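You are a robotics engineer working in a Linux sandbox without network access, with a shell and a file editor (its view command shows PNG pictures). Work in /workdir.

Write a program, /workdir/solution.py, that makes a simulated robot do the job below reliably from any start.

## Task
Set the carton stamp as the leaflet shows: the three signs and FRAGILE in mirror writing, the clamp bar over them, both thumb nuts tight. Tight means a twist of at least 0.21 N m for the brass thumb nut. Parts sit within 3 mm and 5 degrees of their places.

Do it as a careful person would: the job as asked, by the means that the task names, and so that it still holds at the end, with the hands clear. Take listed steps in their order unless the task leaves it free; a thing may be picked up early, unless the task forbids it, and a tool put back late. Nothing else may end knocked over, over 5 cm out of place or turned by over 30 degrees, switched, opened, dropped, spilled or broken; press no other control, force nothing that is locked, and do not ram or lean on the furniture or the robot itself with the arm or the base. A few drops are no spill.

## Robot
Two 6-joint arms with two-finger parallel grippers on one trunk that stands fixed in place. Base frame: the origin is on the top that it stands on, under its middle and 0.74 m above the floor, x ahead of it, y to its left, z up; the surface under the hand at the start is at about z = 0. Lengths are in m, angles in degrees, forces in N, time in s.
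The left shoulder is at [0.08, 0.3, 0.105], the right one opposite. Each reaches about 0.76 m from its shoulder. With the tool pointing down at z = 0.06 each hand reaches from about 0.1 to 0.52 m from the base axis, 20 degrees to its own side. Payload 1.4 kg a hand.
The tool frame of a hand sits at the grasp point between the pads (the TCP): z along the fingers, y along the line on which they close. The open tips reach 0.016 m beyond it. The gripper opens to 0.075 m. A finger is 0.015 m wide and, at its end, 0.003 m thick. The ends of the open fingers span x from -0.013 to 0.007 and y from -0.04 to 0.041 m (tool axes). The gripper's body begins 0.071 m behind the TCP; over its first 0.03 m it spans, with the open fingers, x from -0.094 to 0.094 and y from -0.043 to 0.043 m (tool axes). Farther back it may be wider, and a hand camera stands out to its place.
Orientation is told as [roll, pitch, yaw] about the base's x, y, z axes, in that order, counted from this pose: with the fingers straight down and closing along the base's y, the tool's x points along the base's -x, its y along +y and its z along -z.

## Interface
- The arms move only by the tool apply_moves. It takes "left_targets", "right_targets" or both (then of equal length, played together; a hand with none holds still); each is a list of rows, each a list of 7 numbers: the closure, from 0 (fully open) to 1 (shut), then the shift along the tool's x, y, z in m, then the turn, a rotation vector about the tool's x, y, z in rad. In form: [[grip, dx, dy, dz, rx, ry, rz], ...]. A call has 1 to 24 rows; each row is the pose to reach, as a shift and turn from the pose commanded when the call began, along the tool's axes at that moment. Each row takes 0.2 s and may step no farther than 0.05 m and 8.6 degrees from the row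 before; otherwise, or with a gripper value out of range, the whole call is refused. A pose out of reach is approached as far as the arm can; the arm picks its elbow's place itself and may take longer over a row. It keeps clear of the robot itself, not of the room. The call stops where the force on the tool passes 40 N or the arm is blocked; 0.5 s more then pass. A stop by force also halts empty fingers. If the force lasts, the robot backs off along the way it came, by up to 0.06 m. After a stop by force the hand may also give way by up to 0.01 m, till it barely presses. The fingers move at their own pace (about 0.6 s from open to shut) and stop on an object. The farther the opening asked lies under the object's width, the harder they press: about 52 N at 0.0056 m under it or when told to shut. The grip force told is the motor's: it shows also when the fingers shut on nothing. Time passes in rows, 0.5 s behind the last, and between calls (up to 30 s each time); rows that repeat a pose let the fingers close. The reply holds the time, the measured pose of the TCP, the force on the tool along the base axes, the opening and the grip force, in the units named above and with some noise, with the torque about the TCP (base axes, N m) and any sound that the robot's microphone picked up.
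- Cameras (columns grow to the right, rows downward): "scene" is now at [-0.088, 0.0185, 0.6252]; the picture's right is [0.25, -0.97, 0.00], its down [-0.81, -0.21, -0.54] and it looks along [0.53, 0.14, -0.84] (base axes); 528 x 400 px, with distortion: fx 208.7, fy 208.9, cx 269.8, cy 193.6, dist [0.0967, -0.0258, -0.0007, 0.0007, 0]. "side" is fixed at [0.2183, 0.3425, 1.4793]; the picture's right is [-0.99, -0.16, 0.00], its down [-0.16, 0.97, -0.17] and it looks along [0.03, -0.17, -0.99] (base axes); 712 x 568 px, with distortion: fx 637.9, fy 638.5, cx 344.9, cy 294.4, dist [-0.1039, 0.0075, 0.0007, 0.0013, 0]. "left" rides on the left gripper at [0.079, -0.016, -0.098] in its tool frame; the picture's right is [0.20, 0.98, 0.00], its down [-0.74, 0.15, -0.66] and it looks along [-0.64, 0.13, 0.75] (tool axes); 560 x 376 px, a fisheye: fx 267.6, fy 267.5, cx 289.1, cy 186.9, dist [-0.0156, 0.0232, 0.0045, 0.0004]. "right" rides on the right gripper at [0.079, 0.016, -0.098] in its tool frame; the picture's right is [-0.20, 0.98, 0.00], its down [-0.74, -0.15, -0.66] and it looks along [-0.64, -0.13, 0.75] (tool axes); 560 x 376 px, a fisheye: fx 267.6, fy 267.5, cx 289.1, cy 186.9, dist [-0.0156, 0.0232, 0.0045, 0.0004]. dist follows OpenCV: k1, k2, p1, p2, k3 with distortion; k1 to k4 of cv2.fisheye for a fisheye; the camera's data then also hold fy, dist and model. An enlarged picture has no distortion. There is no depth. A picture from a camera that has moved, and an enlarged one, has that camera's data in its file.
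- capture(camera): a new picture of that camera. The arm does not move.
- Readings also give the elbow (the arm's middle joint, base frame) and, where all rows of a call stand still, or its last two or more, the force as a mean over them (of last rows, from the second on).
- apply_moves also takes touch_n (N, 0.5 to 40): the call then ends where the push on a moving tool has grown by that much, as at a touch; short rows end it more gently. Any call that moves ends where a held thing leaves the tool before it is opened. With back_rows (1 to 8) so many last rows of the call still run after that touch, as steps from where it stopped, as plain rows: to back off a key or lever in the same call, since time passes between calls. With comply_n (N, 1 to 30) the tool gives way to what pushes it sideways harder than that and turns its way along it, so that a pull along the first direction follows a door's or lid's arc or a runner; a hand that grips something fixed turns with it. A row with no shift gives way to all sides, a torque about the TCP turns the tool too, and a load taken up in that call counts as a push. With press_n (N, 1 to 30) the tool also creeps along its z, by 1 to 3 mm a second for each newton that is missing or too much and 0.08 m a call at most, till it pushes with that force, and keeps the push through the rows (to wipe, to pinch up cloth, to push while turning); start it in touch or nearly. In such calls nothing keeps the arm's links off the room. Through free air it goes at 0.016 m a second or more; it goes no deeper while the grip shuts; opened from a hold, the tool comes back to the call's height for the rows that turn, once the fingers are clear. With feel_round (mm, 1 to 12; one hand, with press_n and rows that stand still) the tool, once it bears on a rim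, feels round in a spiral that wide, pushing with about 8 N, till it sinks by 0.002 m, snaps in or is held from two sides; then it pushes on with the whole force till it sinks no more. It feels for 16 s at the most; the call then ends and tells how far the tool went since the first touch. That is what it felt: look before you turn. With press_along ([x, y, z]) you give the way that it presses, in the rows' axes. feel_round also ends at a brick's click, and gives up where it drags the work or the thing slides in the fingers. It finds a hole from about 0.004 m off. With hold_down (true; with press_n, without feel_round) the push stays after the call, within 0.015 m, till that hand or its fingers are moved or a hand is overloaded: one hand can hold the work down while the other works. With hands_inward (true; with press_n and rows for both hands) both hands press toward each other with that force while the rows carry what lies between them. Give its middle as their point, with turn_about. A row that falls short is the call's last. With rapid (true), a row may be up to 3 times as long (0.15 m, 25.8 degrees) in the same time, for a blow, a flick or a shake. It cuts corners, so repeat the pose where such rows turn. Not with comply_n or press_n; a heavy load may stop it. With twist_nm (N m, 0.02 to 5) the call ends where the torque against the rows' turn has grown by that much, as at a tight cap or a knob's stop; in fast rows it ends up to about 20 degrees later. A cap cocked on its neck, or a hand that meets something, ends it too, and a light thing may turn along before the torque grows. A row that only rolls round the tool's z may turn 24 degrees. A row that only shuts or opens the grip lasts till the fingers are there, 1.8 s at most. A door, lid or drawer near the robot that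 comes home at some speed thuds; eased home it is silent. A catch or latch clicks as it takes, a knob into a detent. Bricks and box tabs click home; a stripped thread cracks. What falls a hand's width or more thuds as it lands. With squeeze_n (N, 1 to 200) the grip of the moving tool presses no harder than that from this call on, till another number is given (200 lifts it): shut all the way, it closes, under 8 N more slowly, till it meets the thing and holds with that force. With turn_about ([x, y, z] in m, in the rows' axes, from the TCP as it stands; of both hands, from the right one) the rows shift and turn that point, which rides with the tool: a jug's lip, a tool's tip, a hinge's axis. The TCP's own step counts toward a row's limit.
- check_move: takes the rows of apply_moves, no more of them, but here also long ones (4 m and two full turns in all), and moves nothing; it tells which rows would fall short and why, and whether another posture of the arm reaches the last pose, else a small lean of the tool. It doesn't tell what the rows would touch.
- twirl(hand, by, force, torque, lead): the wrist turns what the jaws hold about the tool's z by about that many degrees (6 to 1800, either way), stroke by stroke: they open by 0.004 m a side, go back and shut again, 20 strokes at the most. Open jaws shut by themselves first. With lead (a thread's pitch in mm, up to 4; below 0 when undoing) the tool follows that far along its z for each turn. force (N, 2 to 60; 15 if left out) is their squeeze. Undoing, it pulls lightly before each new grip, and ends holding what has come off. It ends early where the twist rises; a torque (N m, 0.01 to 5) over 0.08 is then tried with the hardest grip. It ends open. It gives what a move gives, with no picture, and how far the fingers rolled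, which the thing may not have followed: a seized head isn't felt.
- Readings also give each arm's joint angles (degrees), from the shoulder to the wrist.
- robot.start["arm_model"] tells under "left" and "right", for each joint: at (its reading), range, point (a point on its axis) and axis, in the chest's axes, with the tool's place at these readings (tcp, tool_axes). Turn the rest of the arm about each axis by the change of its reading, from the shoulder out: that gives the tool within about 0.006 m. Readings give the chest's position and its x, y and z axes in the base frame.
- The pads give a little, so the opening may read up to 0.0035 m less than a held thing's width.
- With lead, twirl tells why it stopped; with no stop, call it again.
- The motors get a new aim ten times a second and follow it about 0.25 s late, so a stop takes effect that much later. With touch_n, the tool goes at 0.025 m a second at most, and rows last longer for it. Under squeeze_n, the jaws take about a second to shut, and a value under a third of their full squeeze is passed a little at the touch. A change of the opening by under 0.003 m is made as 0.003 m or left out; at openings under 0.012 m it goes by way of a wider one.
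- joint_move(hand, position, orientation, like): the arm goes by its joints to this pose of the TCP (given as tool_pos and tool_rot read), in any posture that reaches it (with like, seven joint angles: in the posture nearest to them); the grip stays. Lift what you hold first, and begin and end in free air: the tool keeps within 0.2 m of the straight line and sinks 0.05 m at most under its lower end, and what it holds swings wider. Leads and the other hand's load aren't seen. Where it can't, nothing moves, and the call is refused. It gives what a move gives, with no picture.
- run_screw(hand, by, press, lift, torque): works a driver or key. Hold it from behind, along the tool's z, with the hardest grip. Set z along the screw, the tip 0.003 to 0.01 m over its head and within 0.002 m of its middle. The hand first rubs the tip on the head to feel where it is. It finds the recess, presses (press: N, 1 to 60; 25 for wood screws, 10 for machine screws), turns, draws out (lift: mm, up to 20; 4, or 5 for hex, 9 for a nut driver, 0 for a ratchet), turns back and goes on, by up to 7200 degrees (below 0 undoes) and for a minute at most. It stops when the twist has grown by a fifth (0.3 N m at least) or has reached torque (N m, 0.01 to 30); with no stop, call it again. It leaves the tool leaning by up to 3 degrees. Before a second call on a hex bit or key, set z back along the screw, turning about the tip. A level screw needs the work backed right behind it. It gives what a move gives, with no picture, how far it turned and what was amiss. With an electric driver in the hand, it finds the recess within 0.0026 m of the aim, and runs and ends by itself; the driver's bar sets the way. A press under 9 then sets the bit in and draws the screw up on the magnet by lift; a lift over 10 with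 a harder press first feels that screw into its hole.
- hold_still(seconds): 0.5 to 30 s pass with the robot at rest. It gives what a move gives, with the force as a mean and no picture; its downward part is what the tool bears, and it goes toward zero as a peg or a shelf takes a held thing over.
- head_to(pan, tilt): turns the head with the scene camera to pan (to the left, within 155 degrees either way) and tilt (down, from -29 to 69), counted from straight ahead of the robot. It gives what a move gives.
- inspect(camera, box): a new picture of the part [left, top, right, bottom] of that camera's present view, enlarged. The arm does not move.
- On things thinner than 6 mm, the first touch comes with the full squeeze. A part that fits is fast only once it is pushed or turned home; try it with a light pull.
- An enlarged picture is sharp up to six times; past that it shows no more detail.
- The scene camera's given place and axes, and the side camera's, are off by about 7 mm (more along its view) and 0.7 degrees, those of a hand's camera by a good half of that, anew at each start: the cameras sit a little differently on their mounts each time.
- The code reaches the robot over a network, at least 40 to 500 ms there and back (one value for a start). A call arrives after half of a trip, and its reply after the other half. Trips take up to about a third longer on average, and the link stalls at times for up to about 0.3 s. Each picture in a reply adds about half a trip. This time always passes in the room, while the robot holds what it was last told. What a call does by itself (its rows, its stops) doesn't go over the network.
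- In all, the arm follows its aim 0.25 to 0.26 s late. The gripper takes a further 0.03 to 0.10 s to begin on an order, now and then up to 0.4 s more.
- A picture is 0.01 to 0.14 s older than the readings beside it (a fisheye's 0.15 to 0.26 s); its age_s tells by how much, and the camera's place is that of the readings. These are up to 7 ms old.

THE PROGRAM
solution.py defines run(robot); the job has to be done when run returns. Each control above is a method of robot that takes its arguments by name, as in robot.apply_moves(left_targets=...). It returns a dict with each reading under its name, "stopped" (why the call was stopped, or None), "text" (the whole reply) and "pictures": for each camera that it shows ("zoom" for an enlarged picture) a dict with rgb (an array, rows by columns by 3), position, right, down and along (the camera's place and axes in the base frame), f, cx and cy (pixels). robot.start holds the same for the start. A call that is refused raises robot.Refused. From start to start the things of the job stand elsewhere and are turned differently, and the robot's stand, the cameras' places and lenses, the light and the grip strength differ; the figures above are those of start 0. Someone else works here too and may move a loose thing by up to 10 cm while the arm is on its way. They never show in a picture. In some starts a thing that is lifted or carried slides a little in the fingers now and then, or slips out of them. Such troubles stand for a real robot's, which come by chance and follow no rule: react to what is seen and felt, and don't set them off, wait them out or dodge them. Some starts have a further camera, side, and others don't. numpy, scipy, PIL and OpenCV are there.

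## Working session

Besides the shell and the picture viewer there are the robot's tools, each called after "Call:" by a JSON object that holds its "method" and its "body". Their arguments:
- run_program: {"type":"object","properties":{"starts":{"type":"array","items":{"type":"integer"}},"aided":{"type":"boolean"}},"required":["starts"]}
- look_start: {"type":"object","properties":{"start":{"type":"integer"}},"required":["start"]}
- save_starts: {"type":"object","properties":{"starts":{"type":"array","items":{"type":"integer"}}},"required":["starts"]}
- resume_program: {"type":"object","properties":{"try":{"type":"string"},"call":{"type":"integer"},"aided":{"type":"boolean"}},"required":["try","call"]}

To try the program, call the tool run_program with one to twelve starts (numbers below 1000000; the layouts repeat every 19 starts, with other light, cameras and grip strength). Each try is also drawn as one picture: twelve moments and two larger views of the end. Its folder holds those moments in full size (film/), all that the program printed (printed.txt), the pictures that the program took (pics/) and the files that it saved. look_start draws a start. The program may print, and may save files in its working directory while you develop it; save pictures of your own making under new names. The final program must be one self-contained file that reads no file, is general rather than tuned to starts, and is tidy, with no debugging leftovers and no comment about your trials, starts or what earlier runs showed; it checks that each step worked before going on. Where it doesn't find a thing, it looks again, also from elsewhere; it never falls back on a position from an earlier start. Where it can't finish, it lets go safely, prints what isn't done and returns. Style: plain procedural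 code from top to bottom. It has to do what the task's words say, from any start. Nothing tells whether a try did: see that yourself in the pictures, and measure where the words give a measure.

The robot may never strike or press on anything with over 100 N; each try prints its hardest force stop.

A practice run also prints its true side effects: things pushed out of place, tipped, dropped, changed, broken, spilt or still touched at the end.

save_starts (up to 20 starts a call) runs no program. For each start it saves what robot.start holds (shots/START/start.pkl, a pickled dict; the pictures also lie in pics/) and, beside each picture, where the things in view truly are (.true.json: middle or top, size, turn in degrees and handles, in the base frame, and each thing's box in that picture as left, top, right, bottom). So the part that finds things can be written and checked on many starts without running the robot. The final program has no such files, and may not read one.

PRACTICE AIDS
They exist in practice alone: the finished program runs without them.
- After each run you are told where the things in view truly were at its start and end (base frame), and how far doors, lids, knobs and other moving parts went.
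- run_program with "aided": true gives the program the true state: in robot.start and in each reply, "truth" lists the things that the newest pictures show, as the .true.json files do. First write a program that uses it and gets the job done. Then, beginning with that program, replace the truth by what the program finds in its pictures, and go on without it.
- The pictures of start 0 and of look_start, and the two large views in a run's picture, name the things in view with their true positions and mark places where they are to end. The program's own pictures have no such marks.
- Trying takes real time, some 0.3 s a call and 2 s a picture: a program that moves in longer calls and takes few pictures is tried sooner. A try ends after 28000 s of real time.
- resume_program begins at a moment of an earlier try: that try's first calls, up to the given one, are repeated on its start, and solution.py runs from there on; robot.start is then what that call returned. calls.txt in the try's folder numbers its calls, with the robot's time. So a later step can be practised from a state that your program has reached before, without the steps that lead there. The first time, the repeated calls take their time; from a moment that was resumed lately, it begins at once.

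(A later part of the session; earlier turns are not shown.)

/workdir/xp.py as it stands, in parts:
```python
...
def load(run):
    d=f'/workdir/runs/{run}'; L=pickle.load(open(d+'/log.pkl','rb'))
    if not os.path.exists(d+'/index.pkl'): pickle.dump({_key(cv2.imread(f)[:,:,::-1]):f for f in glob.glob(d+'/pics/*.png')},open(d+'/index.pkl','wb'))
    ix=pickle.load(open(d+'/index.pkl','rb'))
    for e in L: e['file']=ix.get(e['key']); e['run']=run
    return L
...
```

```bash
cd /workdir; sed -n '/MARK first nut/,$p' runs/039_start55/trace.txt | cut -c1-150 | awk '/check/{c++; if(c>3) next} {print}' | head -30; python3 - <<'E'
import pickle
for f in ('ready','bar'):
    w=pickle.load(open(f'/workdir/runs/039_start55/state_{f}.pkl','rb')); print(f,{n:(p[:2,3]*1e3).round().tolist() for n,p in w['parts'].items() if 'nut' in n})
E
```

```text
[487 876] MARK first nut 487
[487 876] SEARCH second nut
[493 890] look second nut 0.0 [ 2.1 -1.9  0.4] 0.0
[496 895] look second nut 0.0 [1.1 1.4 0. ] 0.0
[500 902] look second nut 0.0 [ 1.2 -0.7  0.1] 0.0
[516 910]   suspects []
[520 919] look second nut 0.0 [-0.7  0.6 -0. ] 0.0
[523 923] look second nut 0.0 [-1.1 -0.1 -0.1] 0.0
[528 934] look second nut 0.0 [0.  2.2 0.1] 0.0
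[531 938] look second nut 0.0 [ 0.2 -1.4 -0.1] 0.0
[535 948] look second nut 0.0 [ 0.5 -1.5 -0. ] 0.0
[538 952] look second nut 0.0 [-2.4 -0.4  0. ] 0.0
[543 965] look second nut 0.0 [-0.3  1.3  0. ] 0.0
[546 969] look second nut 0.0 [ 2.8 -2.4  0.1] 0.0
[550 977] look second nut 0.0 [ 0.6 -0.5  0.2] 0.0
[553 981] look second nut 0.0 [-0.4 -2.2 -0.2] 0.0
[557 988] look second nut 0.0 [ 0.3 -1.3 -0.1] 0.0
[561 994] look second nut 0.0 [-1.6 -1.   0. ] 0.0
[565 1001] look second nut 0.0 [1.2 2.5 0. ] 0.0
[569 1008] look second nut 0.0 [-0.3 -0.7 -0.1] 0.0
[573 1013] look second nut 0.0 [-1.2  1.2 -0.2] 0.0
[577 1018] look second nut 0.0 [ 0.5 -1.1 -0.2] 0.0
[581 1024] look second nut 0.0 [ 0.9  1.9 -0. ] 0.0
[584 1028] look second nut 0.0 [-0.1  0.8 -0.1] 0.0
[588 1034] look second nut 0.0 [-0.5  0.  -0.1] 0.0
[593 1040]    fallen second nut 0.34 43 [ 195. -651.   12.] 62
[593 1040] look second nut 0.34 [166.9  18.1  12.2] 61.6
[608 1044]   suspects []
[612 1053] look second nut 0.0 [ 0.5 -1.1  0.1] 0.0
[615 1057] look second nut 0.0 [-1.  -3.4 -0.3] 0.0
ready {'first nut': [332.0, -190.0]}
bar {'first nut': [332.0, -190.0]}
```

```bash
cd /workdir && ls && cat t16.py && wc -l src/*.py
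```

```text
__pycache__
blk1.py
blk2.py
blk3.py
blk4.py
build.sh
ch1.py
core.py
dev_solution.py
dev_truth.py
dv.py
ed.py
exlib.py
final.py
fit.py
g1.py
g2.py
geo.py
km.py
m1.py
m2.py
m3.py
m4.py
m5.py
m6.py
m7.py
m8.py
m9.py
mkfinal.py
mont.py
pics
runs
shots
solution.py
src
start0
t1.py
t10.py
t11.py
t12.py
t13.py
t14.py
t15.py
t16.py
t17.py
t18.py
t19.py
t2.py
t20.py
t21.py
t22.py
t23.py
t24.py
t25.py
t3.py
t4.py
t5.py
t6.py
t7.py
t8.py
t9.py
v
xp.py
from xp import *
# t16 RUN name a b: hand pictures of measure_fallen between two clocks
L=load(sys.argv[1]); ims=[]
for e in L:
    if e['kind']=='hand' and e['file'] and float(sys.argv[2])<=e['clock']<=float(sys.argv[3]) and ('model' in e['pic'])==(len(sys.argv)>4):
        im=cv2.imread(e['file']); im=np.clip(im*1.4,0,255).astype(np.uint8); im=cv2.resize(im,(int(300*im.shape[1]/im.shape[0]),300)); cv2.putText(im,'%.0f'%e['clock'],(4,16),0,.5,(0,255,0)); ims.append(im)
k=1500//ims[0].shape[1]; ims=[cv2.resize(i,ims[0].shape[1::-1]) for i in ims[:4*k]]
while len(ims)%k: ims.append(ims[0]*0)
cv2.imwrite('v/a.png',np.vstack([np.hstack(ims[j:j+k]) for j in range(0,len(ims),k)]))
    20 src/p1_head.py
   290 src/p2_math.py
    63 src/p3_shapes.py
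   165 src/p4_models.py
   161 src/p5_arm.py
   236 src/p6_find.py
   107 src/p6_strays.py
    68 src/p7_see.py
   180 src/p8_plan.py
   205 src/p9_survey.py
   275 src/pa_grasp.py
   385 src/pb_steps.py
    72 src/pz_run.py
  2227 total
```

```bash
cd /workdir && cat src/p6_find.py src/p9_survey.py
```

```text
# ---------------------------------------------------------------- finding the parts in a picture
# Each picture carries "eye", the camera's true pose, "covers", the solids that hide things from
# it (in its frame), and "doubt", how far off the eye may be in m and in degrees.

PATCH = 56
TABLE_CENTRE, TABLE_HALF = np.array([0.3, 0.0]), np.array([0.3, 0.76])


def top_view(picture, centre, half, height, step):
    """The picture laid onto a level plane (x down the rows, y along them), and where it is valid."""
    xs, ys = (c + np.arange(-round(h / step), round(h / step) + 1) * step for c, h in zip(centre, half))
    points = np.dstack([*np.meshgrid(xs, ys, indexing="ij"), np.full((len(xs), len(ys)), height)])
    seen = place(inv(picture["eye"]), points)
    pixels = project(picture, seen)
    free = np.ones(picture["rgb"].shape[:2], np.uint8)
    for corners in picture["covers"]:
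        cv2.fillConvexPoly(free, cv2.convexHull(np.int32(project(picture, corners))), 0)
    valid = in_picture(picture, pixels) & (seen[..., 2] > 0.02) & (sample(free, pixels) > 0)
    return sample(smoothed(picture), pixels) + 3, valid, points[..., :2]


def redness(colours):
    return np.clip((0.74 - colours[..., 1] / colours[..., 0]) / 0.3, 0, 1)


def yellowness(colours):
    return np.clip((0.7 - colours[..., 2] / colours[..., 1]) / 0.16, 0, 1) * (1 - redness(colours))


def blobs(strength, valid, points, least_area, widest):
    """The middles of the patches of a top view in mm steps that could be a part in full view."""
    mask = np.uint8((strength > 0.5) & valid)
    joined = cv2.morphologyEx(mask, cv2.MORPH_CLOSE, np.ones((5, 5), np.uint8))
    count, labels, stats, _ = cv2.connectedComponentsWithStats(joined)
    inner = cv2.erode(np.uint8(valid), np.ones((9, 9), np.uint8), borderValue=0)
    return [points[(labels == k) & (mask > 0)].mean(0) for k in range(1, count)
            if stats[k, 4] >= least_area and stats[k, 2:4].max() <= widest and inner[labels == k].all()]


@functools.cache
def glyph_templates():
    """Every glyph at every turn, drawn about its middle: (name, yaw, middle) and the drawings."""
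    labels, drawings = [], []
    for name, yaw in itertools.product(GLYPHS, range(0, 360, 6)):
        loops = [loop @ turn("z", yaw)[:2, :2].T for loop in glyph_loops(name)]
        moments = [cv2.moments(np.float32(loop / MM)) for loop in loops]
        middle = sum(np.array([m["m10"], m["m01"]]) for m in moments) / sum(m["m00"] for m in moments) * MM
        drawing = np.zeros((4 * PATCH + 4,) * 2, np.float32)
        cv2.fillPoly(drawing, [np.int32(((loop - middle)[:, ::-1] / MM * 4 + 2 * PATCH + 1.5) * 16)
                               for loop in loops], 1.0, shift=4)
        labels.append((name, yaw, middle))
        drawings.append(cv2.resize(drawing, (PATCH + 1,) * 2, interpolation=cv2.INTER_AREA))
    return labels, np.array(drawings)


def read_glyph(picture, centre):
    """The block whose glyph best matches the red patch at centre: its name, pose and the match."""
    colours, valid, _ = top_view(picture, centre, [PATCH / 2 * MM] * 2, (FACE_Z + GLYPH_Z) / 2, MM)
    labels, drawings = glyph_templates()
    eye = picture["eye"][:3, 3]
    smear = np.int32(np.round((centre - eye[:2]) / (eye[2] - FACE_Z) * 1.3))
    drawings = np.maximum(drawings, np.maximum(np.roll(drawings, smear, (1, 2)), np.roll(drawings, -smear, (1, 2))))
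    drawings = unit(gaussian_filter(drawings, (0, 0.7, 0.7)).reshape(len(labels), -1))
    near = np.hypot(*(np.indices(valid.shape) - PATCH / 2)) < 24
    patch = redness(colours) * valid * near
    shifts = list(itertools.product(range(-2, 3), repeat=2))
    matches = drawings @ unit(np.array([np.roll(patch, shift, (0, 1)).ravel() for shift in shifts])).T
    best, shift = np.unravel_index(matches.argmax(), matches.shape)
    name, yaw, middle = labels[best]
    return name, flat_pose(*(centre - middle - np.array(shifts[shift]) * MM), yaw), matches.max()


def fit_lying(picture, shape, guess, slack, turn_slack, loose=False):
    """Fits a shape that lies flat or, with loose, nearly so. The result's pose is in the table's frame."""
    shift, tilt = picture["doubt"]
    start = inv(picture["eye"]) @ guess
    reach = float(np.clip(slack * picture["f"] / norm(start[:3, 3]), 3, 25))
    spread = [slack + shift] * 2 + ([0.01, 8, 8] if loose else [shift, tilt, tilt]) + [turn_slack]
    result = fit_shape(picture, shape, start, spread, [reach, reach / 2 + 1, reach / 4 + 1.5, 2],
                       picture["covers"])
    result["pose"] = picture["eye"] @ result["pose"]
    return result


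def fit_part(picture, name, guess, slack=2 * MM, turn_slack=6):
    return fit_lying(picture, functools.partial(part_edges, name), guess, slack, turn_slack)


def merit(result):
    return result["met"] * result["share"]


def best_fit(results):
    return max(results, key=merit)


def cheapest(entry):
    return entry[0]


def flattened(frame):
    return flat_pose(*frame[:2, 3], yaw_of(frame))


def red_patches(picture, centre, half):
    colours, valid, points = top_view(picture, centre, half, (FACE_Z + GLYPH_Z) / 2, MM)
    return blobs(redness(colours), valid, points, 45, 48)


def yellow_patches(picture, centre, half):
    colours, valid, points = top_view(picture, centre, half, 0.7 * NUT_Z, MM)
    return blobs(yellowness(colours), valid, points, 250, 52)


def block_at(picture, centre):
    """The name and pose of the upright block whose glyph is the red patch at centre, or None."""
    name, frame, match = read_glyph(picture, centre)
    if match < 0.87 or "joints" in picture and fit_part(picture, name, frame, 3 * MM)["share"] < 0.33:
        return None
    return name, frame


def glyph_agrees(picture, name, frame):
    """Whether the red on a block at frame is this glyph the right way round, or is rightly out of sight."""
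    to_camera = inv(picture["eye"]) @ frame
    eye, (_, half_y, top_x) = inv(to_camera)[:3, 3], block_size(name) - MM
    facing = unit(eye - (0, 0, FACE_Z))[2] > 0.4
    heights = [FACE_Z] if facing else np.arange(3, 22, 3) * MM
    across = np.linspace(-1, 1, 40)
    points = np.array(list(itertools.product(across * top_x, across * half_y, heights)))
    seen = place(to_camera, points)
    visible = ~hidden(seen, np.zeros(3), picture["covers"])
    red = (redness(sample(smoothed(picture), project(picture, seen)[None])[0] + 3) > 0.5) & visible
    if not facing:
        print("   red", red.mean().round(2))  # DEV
        return red.mean() < 0.05

    def overlap(glyph, sign):
        expected = behind_glyph(glyph, points * (sign, sign, 1), eye * (sign, sign, 1)) & visible
        return (expected & red).sum() / max((expected | red).sum(), 1)

    print("   glyph", name, round(overlap(name, 1), 2), max((round(overlap(g, s), 2), g, s) for g in GLYPHS for s in (1, -1) if g != name or s < 0))  # DEV
    return overlap(name, 1) > max(0.55, *(overlap(glyph, sign) - 0.02 for glyph in GLYPHS for sign in (1, -1)))


def nut_at(picture, centre):
    """The pose of the nut that lies flat at centre, or None."""
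    best = best_fit(fit_part(picture, NUTS[0], flat_pose(*centre, yaw), 3 * MM, 10) for yaw in (0, 15))
    return best["pose"] if best["share"] > 0.5 and best["met"] > 45 else None


def darkness(pictures, centre, half, height):
    """A top view in mm steps of how much darker small spots are than what is round them."""
    total, cover = 0, 0
    for picture in pictures:
        colours, valid, points = top_view(picture, centre, half, height, MM)
        grey = colours.mean(-1)
        around = cv2.morphologyEx(grey, cv2.MORPH_CLOSE, np.ones((27, 27), np.uint8))
        total, cover = total + (1 - grey / around) * valid, cover + valid
    return np.float32(np.where(cover > 0, total / np.maximum(cover, 1), 0)), cover > 0, points


def spots(dark, inner, outer):
    """How well each place of a top view is a dark disc in a bright ring."""
    ring = outer * np.array([(np.cos(a), np.sin(a)) for a in np.arange(8) * np.pi / 4])
    around = [np.roll(cv2.blur(dark, (3, 3)), np.int32(np.round(shift)), (0, 1)) for shift in ring]
    return cv2.blur(dark, (inner, inner)) - np.sort(around, 0)[-3]


def likely_bars(pictures, centre, half, height, count):
    """The flat poses at which the bar's black knob and its two holes best match the pictures."""
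    knobs = spots(darkness(pictures, centre, half, height + 12 * MM)[0], 9, 14)
    dark, valid, points = darkness(pictures, centre, half, height + BAR_Z)
    holes = np.where(valid, cv2.dilate(spots(dark, 5, 9), np.ones((7, 7), np.uint8)), 0.15).astype(np.float32)
    yaws, found = np.arange(-90, 90, 0.5), []
    arms = np.array([turn("z", yaw)[1::-1, 1] * STUDS[0, 1] / MM for yaw in yaws])
    for _ in range(40):
        row, column = np.unravel_index(knobs.argmax(), knobs.shape)
        ends = cv2.remap(holes, *np.float32([(column, row) + arms, (column, row) - arms]).T, cv2.INTER_LINEAR,
                         borderValue=0.15)
        scores = gaussian_filter(ends.min(1) + 0.3 * ends.max(1), 1.5)
        frame = flat_pose(*points[row, column], yaws[scores.argmax()], height)
        found.append((-scores.max() * knobs[row, column], frame))
        cv2.circle(knobs, (int(column), int(row)), 10, -1, -1)
    return [frame for _, frame in sorted(found, key=cheapest)[:count]]


def fit_bar(picture, guess):
    return best_fit(fit_lying(picture, bar_edges, guess @ pose((across * MM, 0, 0)), 3 * MM, 2, guess[2, 3] > 5 * MM)
                    for across in (-3, 0, 3))


def is_bar(result):
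    print("   bar", round(float(result["share"]), 2), round(result["met"]), (result["pose"][:3, 3] * 1e3).round(), round(tilt_of(result["pose"])))  # DEV
    return result["share"] > 0.38 and result["met"] > 70


def bar_in(picture, centre):
    """The pose of the bar if it lies near centre in a hand camera's picture, or None."""
    results = []
    for height in (0, PLATE_Z, FLOOR_Z + GLYPH_Z):
        results += [fit_bar(picture, guess) for guess in likely_bars([picture], centre, (0.25, 0.25), height, 4)]
        if best_fit(results)["share"] > 0.55:
            break
    return best_fit(results)["pose"] if is_bar(best_fit(results)) else None


def likely_places(pictures, edges, centre, half, height, yaws, count):
    """The flat poses at which a shape's edges best follow the edges in the pictures."""
    step = 2 * MM
    field, cover = 0, 0
    for picture in pictures:
        colours, valid, points = top_view(picture, centre, half, height, step / 2)
        colours = cv2.GaussianBlur(np.log(colours + 10), (0, 0), 1.0)
        slope = cv2.Sobel(colours, cv2.CV_32F, 0, 1) + 1j * cv2.Sobel(colours, cv2.CV_32F, 1, 0)
        doubled = (slope * slope).mean(-1)
        valid = cv2.erode(np.uint8(valid), np.ones((7, 7), np.uint8))
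        field, cover = field + doubled / (abs(doubled) + 0.04) * valid, cover + valid
    field = gaussian_filter(field / np.maximum(cover, 1), 1.5)[::2, ::2]
    points = points[::2, ::2]
    size = round(norm(edges[:, :2], axis=1).max() / step) + 1
    votes = []
    for yaw in yaws:
        turned = moved_edges(flat_pose(0, 0, yaw), edges)
        kernel = np.zeros((2 * size + 1,) * 2, complex)
        np.add.at(kernel, tuple(np.int32(np.round(turned[:, :2] / step) + size).T),
                  (turned[:, 6] + 1j * turned[:, 7]) ** 2 * turned[:, 12])
        votes.append(sum(cv2.filter2D(np.float32(part(field)), -1, np.float32(part(kernel)),
                                      borderType=cv2.BORDER_CONSTANT) for part in (np.real, np.imag)))
    best_yaw, votes = np.argmax(votes, 0), np.max(votes, 0)
    places = []
    for _ in range(count):
        row, column = np.unravel_index(votes.argmax(), votes.shape)
        cv2.circle(votes, (int(column), int(row)), 6, -1e9, -1)
        places.append(flat_pose(*points[row, column], yaws[best_yaw[row, column]]))
    return places
# ---------------------------------------------------------------- keeping track of the parts


def known_at(world, point, reach):
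    return [name for name, frame in world["parts"].items() if norm(frame[:2, 3] - point) < reach]


def on_chase(world, point):
    return world["chase"] is not None and (abs(place(inv(world["chase"]), (*point, 0))[:2]) < CHASE_HALF).all()


def note(world, name, frame):
    """Files a part's pose; whatever was thought to lie in that very place is not there."""
    for other in known_at(world, frame[:2, 3], 0.015):
        if other not in world["done"]:
            del world["parts"][other]
    world["parts"][name] = frame


def scan(world, picture, centre, half, wanted=None):
    """Notes the blocks and nuts that a picture shows on the table."""
    for middle in red_patches(picture, centre, half):
        block = None if on_chase(world, middle) else block_at(picture, middle)
        if block and block[0] not in world["done"]:
            note(world, *block)
    for middle in yellow_patches(picture, centre, half):
        names = [name for name in known_at(world, middle, 0.025) if name in NUTS]
        names += sorted((name for name in NUTS if name not in world["parts"]), key=lambda name: name != wanted)
        frame = nut_at(picture, middle) if names and not on_chase(world, middle) else None
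        if frame is not None:
            note(world, names[0], frame)


def head_zoom(world, corners):
    """An enlarged picture of the head camera that shows these points."""
    whole = world["head"]
    pixels = project(whole, place(inv(world["head_error"] @ camera_pose(whole)), corners))
    size = np.array(whole["rgb"].shape[1::-1])
    low = np.clip(pixels.min(0), 0, size - 40)
    box = np.int32(np.r_[low, np.clip(pixels.max(0) + 1, low + 40, size)]).tolist()
    picture = world["robot"].inspect(camera="scene", box=box)["pictures"]["zoom"]
    return dict(picture, eye=world["head_error"] @ camera_pose(picture), covers=[], doubt=(8 * MM, 0.7))


def head_close_up(world, name, frame):
    low, high = part_box(name)
    return head_zoom(world, place(frame, box_corners(low - 0.02, high + 0.02)))


def head_pictures(world, pan):
    """Enlarged pictures of the whole table, taken while both arms stand aside."""
    for arm in world["arms"]:
        park(world, arm)
    world["robot"].head_to(pan=pan, tilt=55)
    world["head"] = world["robot"].capture(camera="scene")["pictures"]["scene"]
    half, pictures = TABLE_HALF / (2, 6) + 0.03, []
    for cell in itertools.product((-1 / 2, 1 / 2), np.arange(-5, 6, 2) / 6):
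        centre = TABLE_CENTRE + cell * TABLE_HALF
        picture = head_zoom(world, box_corners(np.r_[centre - half, 0], np.r_[centre + half, GLYPH_Z]))
        pictures.append(dict(picture, area=(centre, half)))
    return pictures


def find_chase(world, pictures):
    """The pose of the chase as the head camera sees it, or None."""
    shape = functools.partial(chase_edges, filled=filled(world))
    for guess in likely_places(pictures, shape(np.array([0, 0, 9])), TABLE_CENTRE, TABLE_HALF, PLATE_Z,
                               range(-180, 180, 3), 6):
        result = fit_lying(head_close_up(world, "chase", guess), shape, guess, 5 * MM, 3)
        print("head chase", round(result["share"], 2), (result["pose"][:3, 3] * 1e3).round())  # DEV
        if result["share"] > 0.55:
            return result["pose"]
    return None


def survey(world, pictures, wanted=None):
    """Notes all the parts that the head camera's pictures show."""
    for picture in pictures:
        scan(world, picture, *picture["area"], wanted)
    if "bar" not in world["parts"]:
        result = best_fit(fit_bar(head_close_up(world, "bar", guess), guess)
                          for guess in likely_bars(pictures, TABLE_CENTRE, TABLE_HALF, 0, 4))
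        if is_bar(result):
            world["parts"]["bar"] = flattened(result["pose"])


def follow_chase(world):
    """Looks with the head camera whether the chase has been moved."""
    chase = find_chase(world, head_pictures(world, 0))
    if chase is not None and abs(place(chase, STUDS) - place(world["chase"], STUDS))[:, :2].max() > 4 * MM:
        shift = flattened(chase) @ inv(world["chase"])
        world["chase"] = flattened(chase)
        world["parts"].update({name: shift @ world["parts"][name] for name in world["done"]})


def checked(picture, name, result):
    """A fit that counts for nothing if too little of the part was seen or its glyph is another."""
    if result["met"] < 35 or name in GLYPHS and not glyph_agrees(picture, name, result["pose"]):
        return dict(result, share=0.0)
    return result


def close_up(world, arm, name, frame, span):
    """An enlarged picture of a part; the chase and the parts round it count among its covers."""
    picture = shoot(arm, place(inv(where(arm)) @ frame, part_middle(name)), span)
    plate = place(inv(picture["eye"]) @ raised(world["chase"], -1.5 * MM), part_solids("chase")[0])
    picture["covers"] += [plate] + solids_near(world, picture, frame[:2, 3], skip=name)
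    return picture


def measure_upright(world, arm, name, guess, slack):
    picture = close_up(world, arm, name, guess, 0.075)
    return checked(picture, name, fit_part(picture, name, guess, slack, 3))


def measure_fallen(world, arm, name, guesses):
    picture = close_up(world, arm, name, guesses[0], 0.11)
    results = [fit_fallen(picture, name, guess @ flat_pose(0, 0, yaw), 3 * MM)
               for guess in guesses for yaw in (0, 15 if name in NUTS else 180)]
    results += [fit_fallen(picture, name, result["pose"], 3 * MM) for result in sorted(results, key=merit)[-3:]]
    result = checked(picture, name, best_fit(results))
    if lowest(name, result["pose"]) < 8 * MM and not on_chase(world, result["pose"][:2, 3]):
        result["pose"] = grounded(picture, name, result["pose"])
    print("   fallen", name, round(result["share"], 2), round(result["met"]), (result["pose"][:3, 3] * 1e3).round(), round(tilt_of(result["pose"])))  # DEV
    return result


def measure_near(world, arm, picture, name, guess):
    """The pose of a block or nut that lies at guess or, fallen, somewhere near it; or None."""
    if tilt_of(guess) < 3:
        best = measure_upright(world, arm, name, fit_part(picture, name, guess, 3 * MM)["pose"], 1.5 * MM)
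    else:
        best = measure_fallen(world, arm, name, [guess])
    for middle in strays(world, picture, guess[:2, 3], (0.16, 0.16))[:4] if best["share"] < 0.5 else ():
        best = best_fit([best, measure_fallen(world, arm, name, likely_poses(world, picture, name, middle, 12))])
        if best["share"] > 0.5:
            break
    print("look", name, round(best["share"], 2), ((best["pose"] - guess)[:3, 3] * 1e3).round(1), round(tilt_of(best["pose"]), 1))  # DEV
    return best["pose"] if best["share"] > 0.35 else None


def look_for(world, arm, name, guess):
    """Measures a part that should lie near guess, any way up, and notes what lies round it."""
    world["parts"].pop(name, None)
    picture = shoot(arm)
    scan(world, picture, guess[:2, 3], (0.16, 0.16), name)
    if name == "bar":
        frame = bar_in(picture, guess[:2, 3])
    else:
        frame = world["parts"].pop(name, guess)
        if norm((frame - guess)[:2, 3]) < 0.03:
            frame = measure_near(world, arm, picture, name, frame)
    if frame is None:
        lose(world, name, guess)
        return False
    world["parts"][name] = nearest_alike(name, frame, pose()) if name in NUTS else frame
    return True


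def hover_over(world, point, yaw=0):
    """Brings the nearer hand's camera over a point of the table, turned by yaw. Gives that arm."""
    arm = min(world["arms"], key=lambda arm: norm(point - shoulder(arm)[:2]))
    x, y = point - shoulder(arm)[:2]
    pitch = np.interp(np.hypot(x, y), (0.18, 0.45), (12, -22)) if yaw == 0 else 0
    tool = viewing_pose(arm, (*point, STRAY_Z), math.degrees(math.atan2(y, x)) + yaw, pitch, 0, 0.21)
    take_turn(world, arm)
    arm["opening"] = FULL_OPENING
    approach(world, arm, drawn_in(world, arm, tool))
    return arm


def look_from_above(world, name, guess, yaw):
    """Looks for a part round guess, and again from close by if it seems to lie far from there."""
    if not look_for(world, hover_over(world, guess[:2, 3], yaw), name, guess):
        return False
    found = world["parts"][name]
    return norm((found - guess)[:2, 3]) < 0.06 or look_for(world, hover_over(world, found[:2, 3]), name, found)


def search(world, name):
    """Looks for a part where it was last, then with the head camera, then everywhere."""
    print("SEARCH", name)  # DEV
    last = world["lost"].pop(name, world["chase"])
    if any(look_from_above(world, name, last, yaw) for yaw in (0, 70, -70)):
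        return True
    everywhere = [(shoulder(arm) + radius * turn("z", swing * arm["side"])[:, 0])[:2] for arm in world["arms"]
                  for swing in (95, 55, 15, -25, -65) for radius in (0.18, 0.37)]
    for pan, yaw in ((10, 0), (-10, 60)):
        pictures = head_pictures(world, pan)
        survey(world, pictures, name)
        if name in world["parts"]:
            return True
        suspects = [middle for picture in pictures for middle in strays(world, picture, *picture["area"])]
        print("  suspects", np.round(suspects, 2).tolist())  # DEV
        for points, count in ((suspects * (name != "bar"), 5), (everywhere, None)):
            for point in sorted(points, key=lambda point: norm(point - last[:2, 3]))[:count]:
                if look_from_above(world, name, flat_pose(*point), yaw):
                    return True
        world["parts"] = {other: frame for other, frame in world["parts"].items() if other in (*world["done"], "bar")}
    return False


def lose(world, name, near):
    world["parts"].pop(name, None)
    world["lost"][name] = near
```

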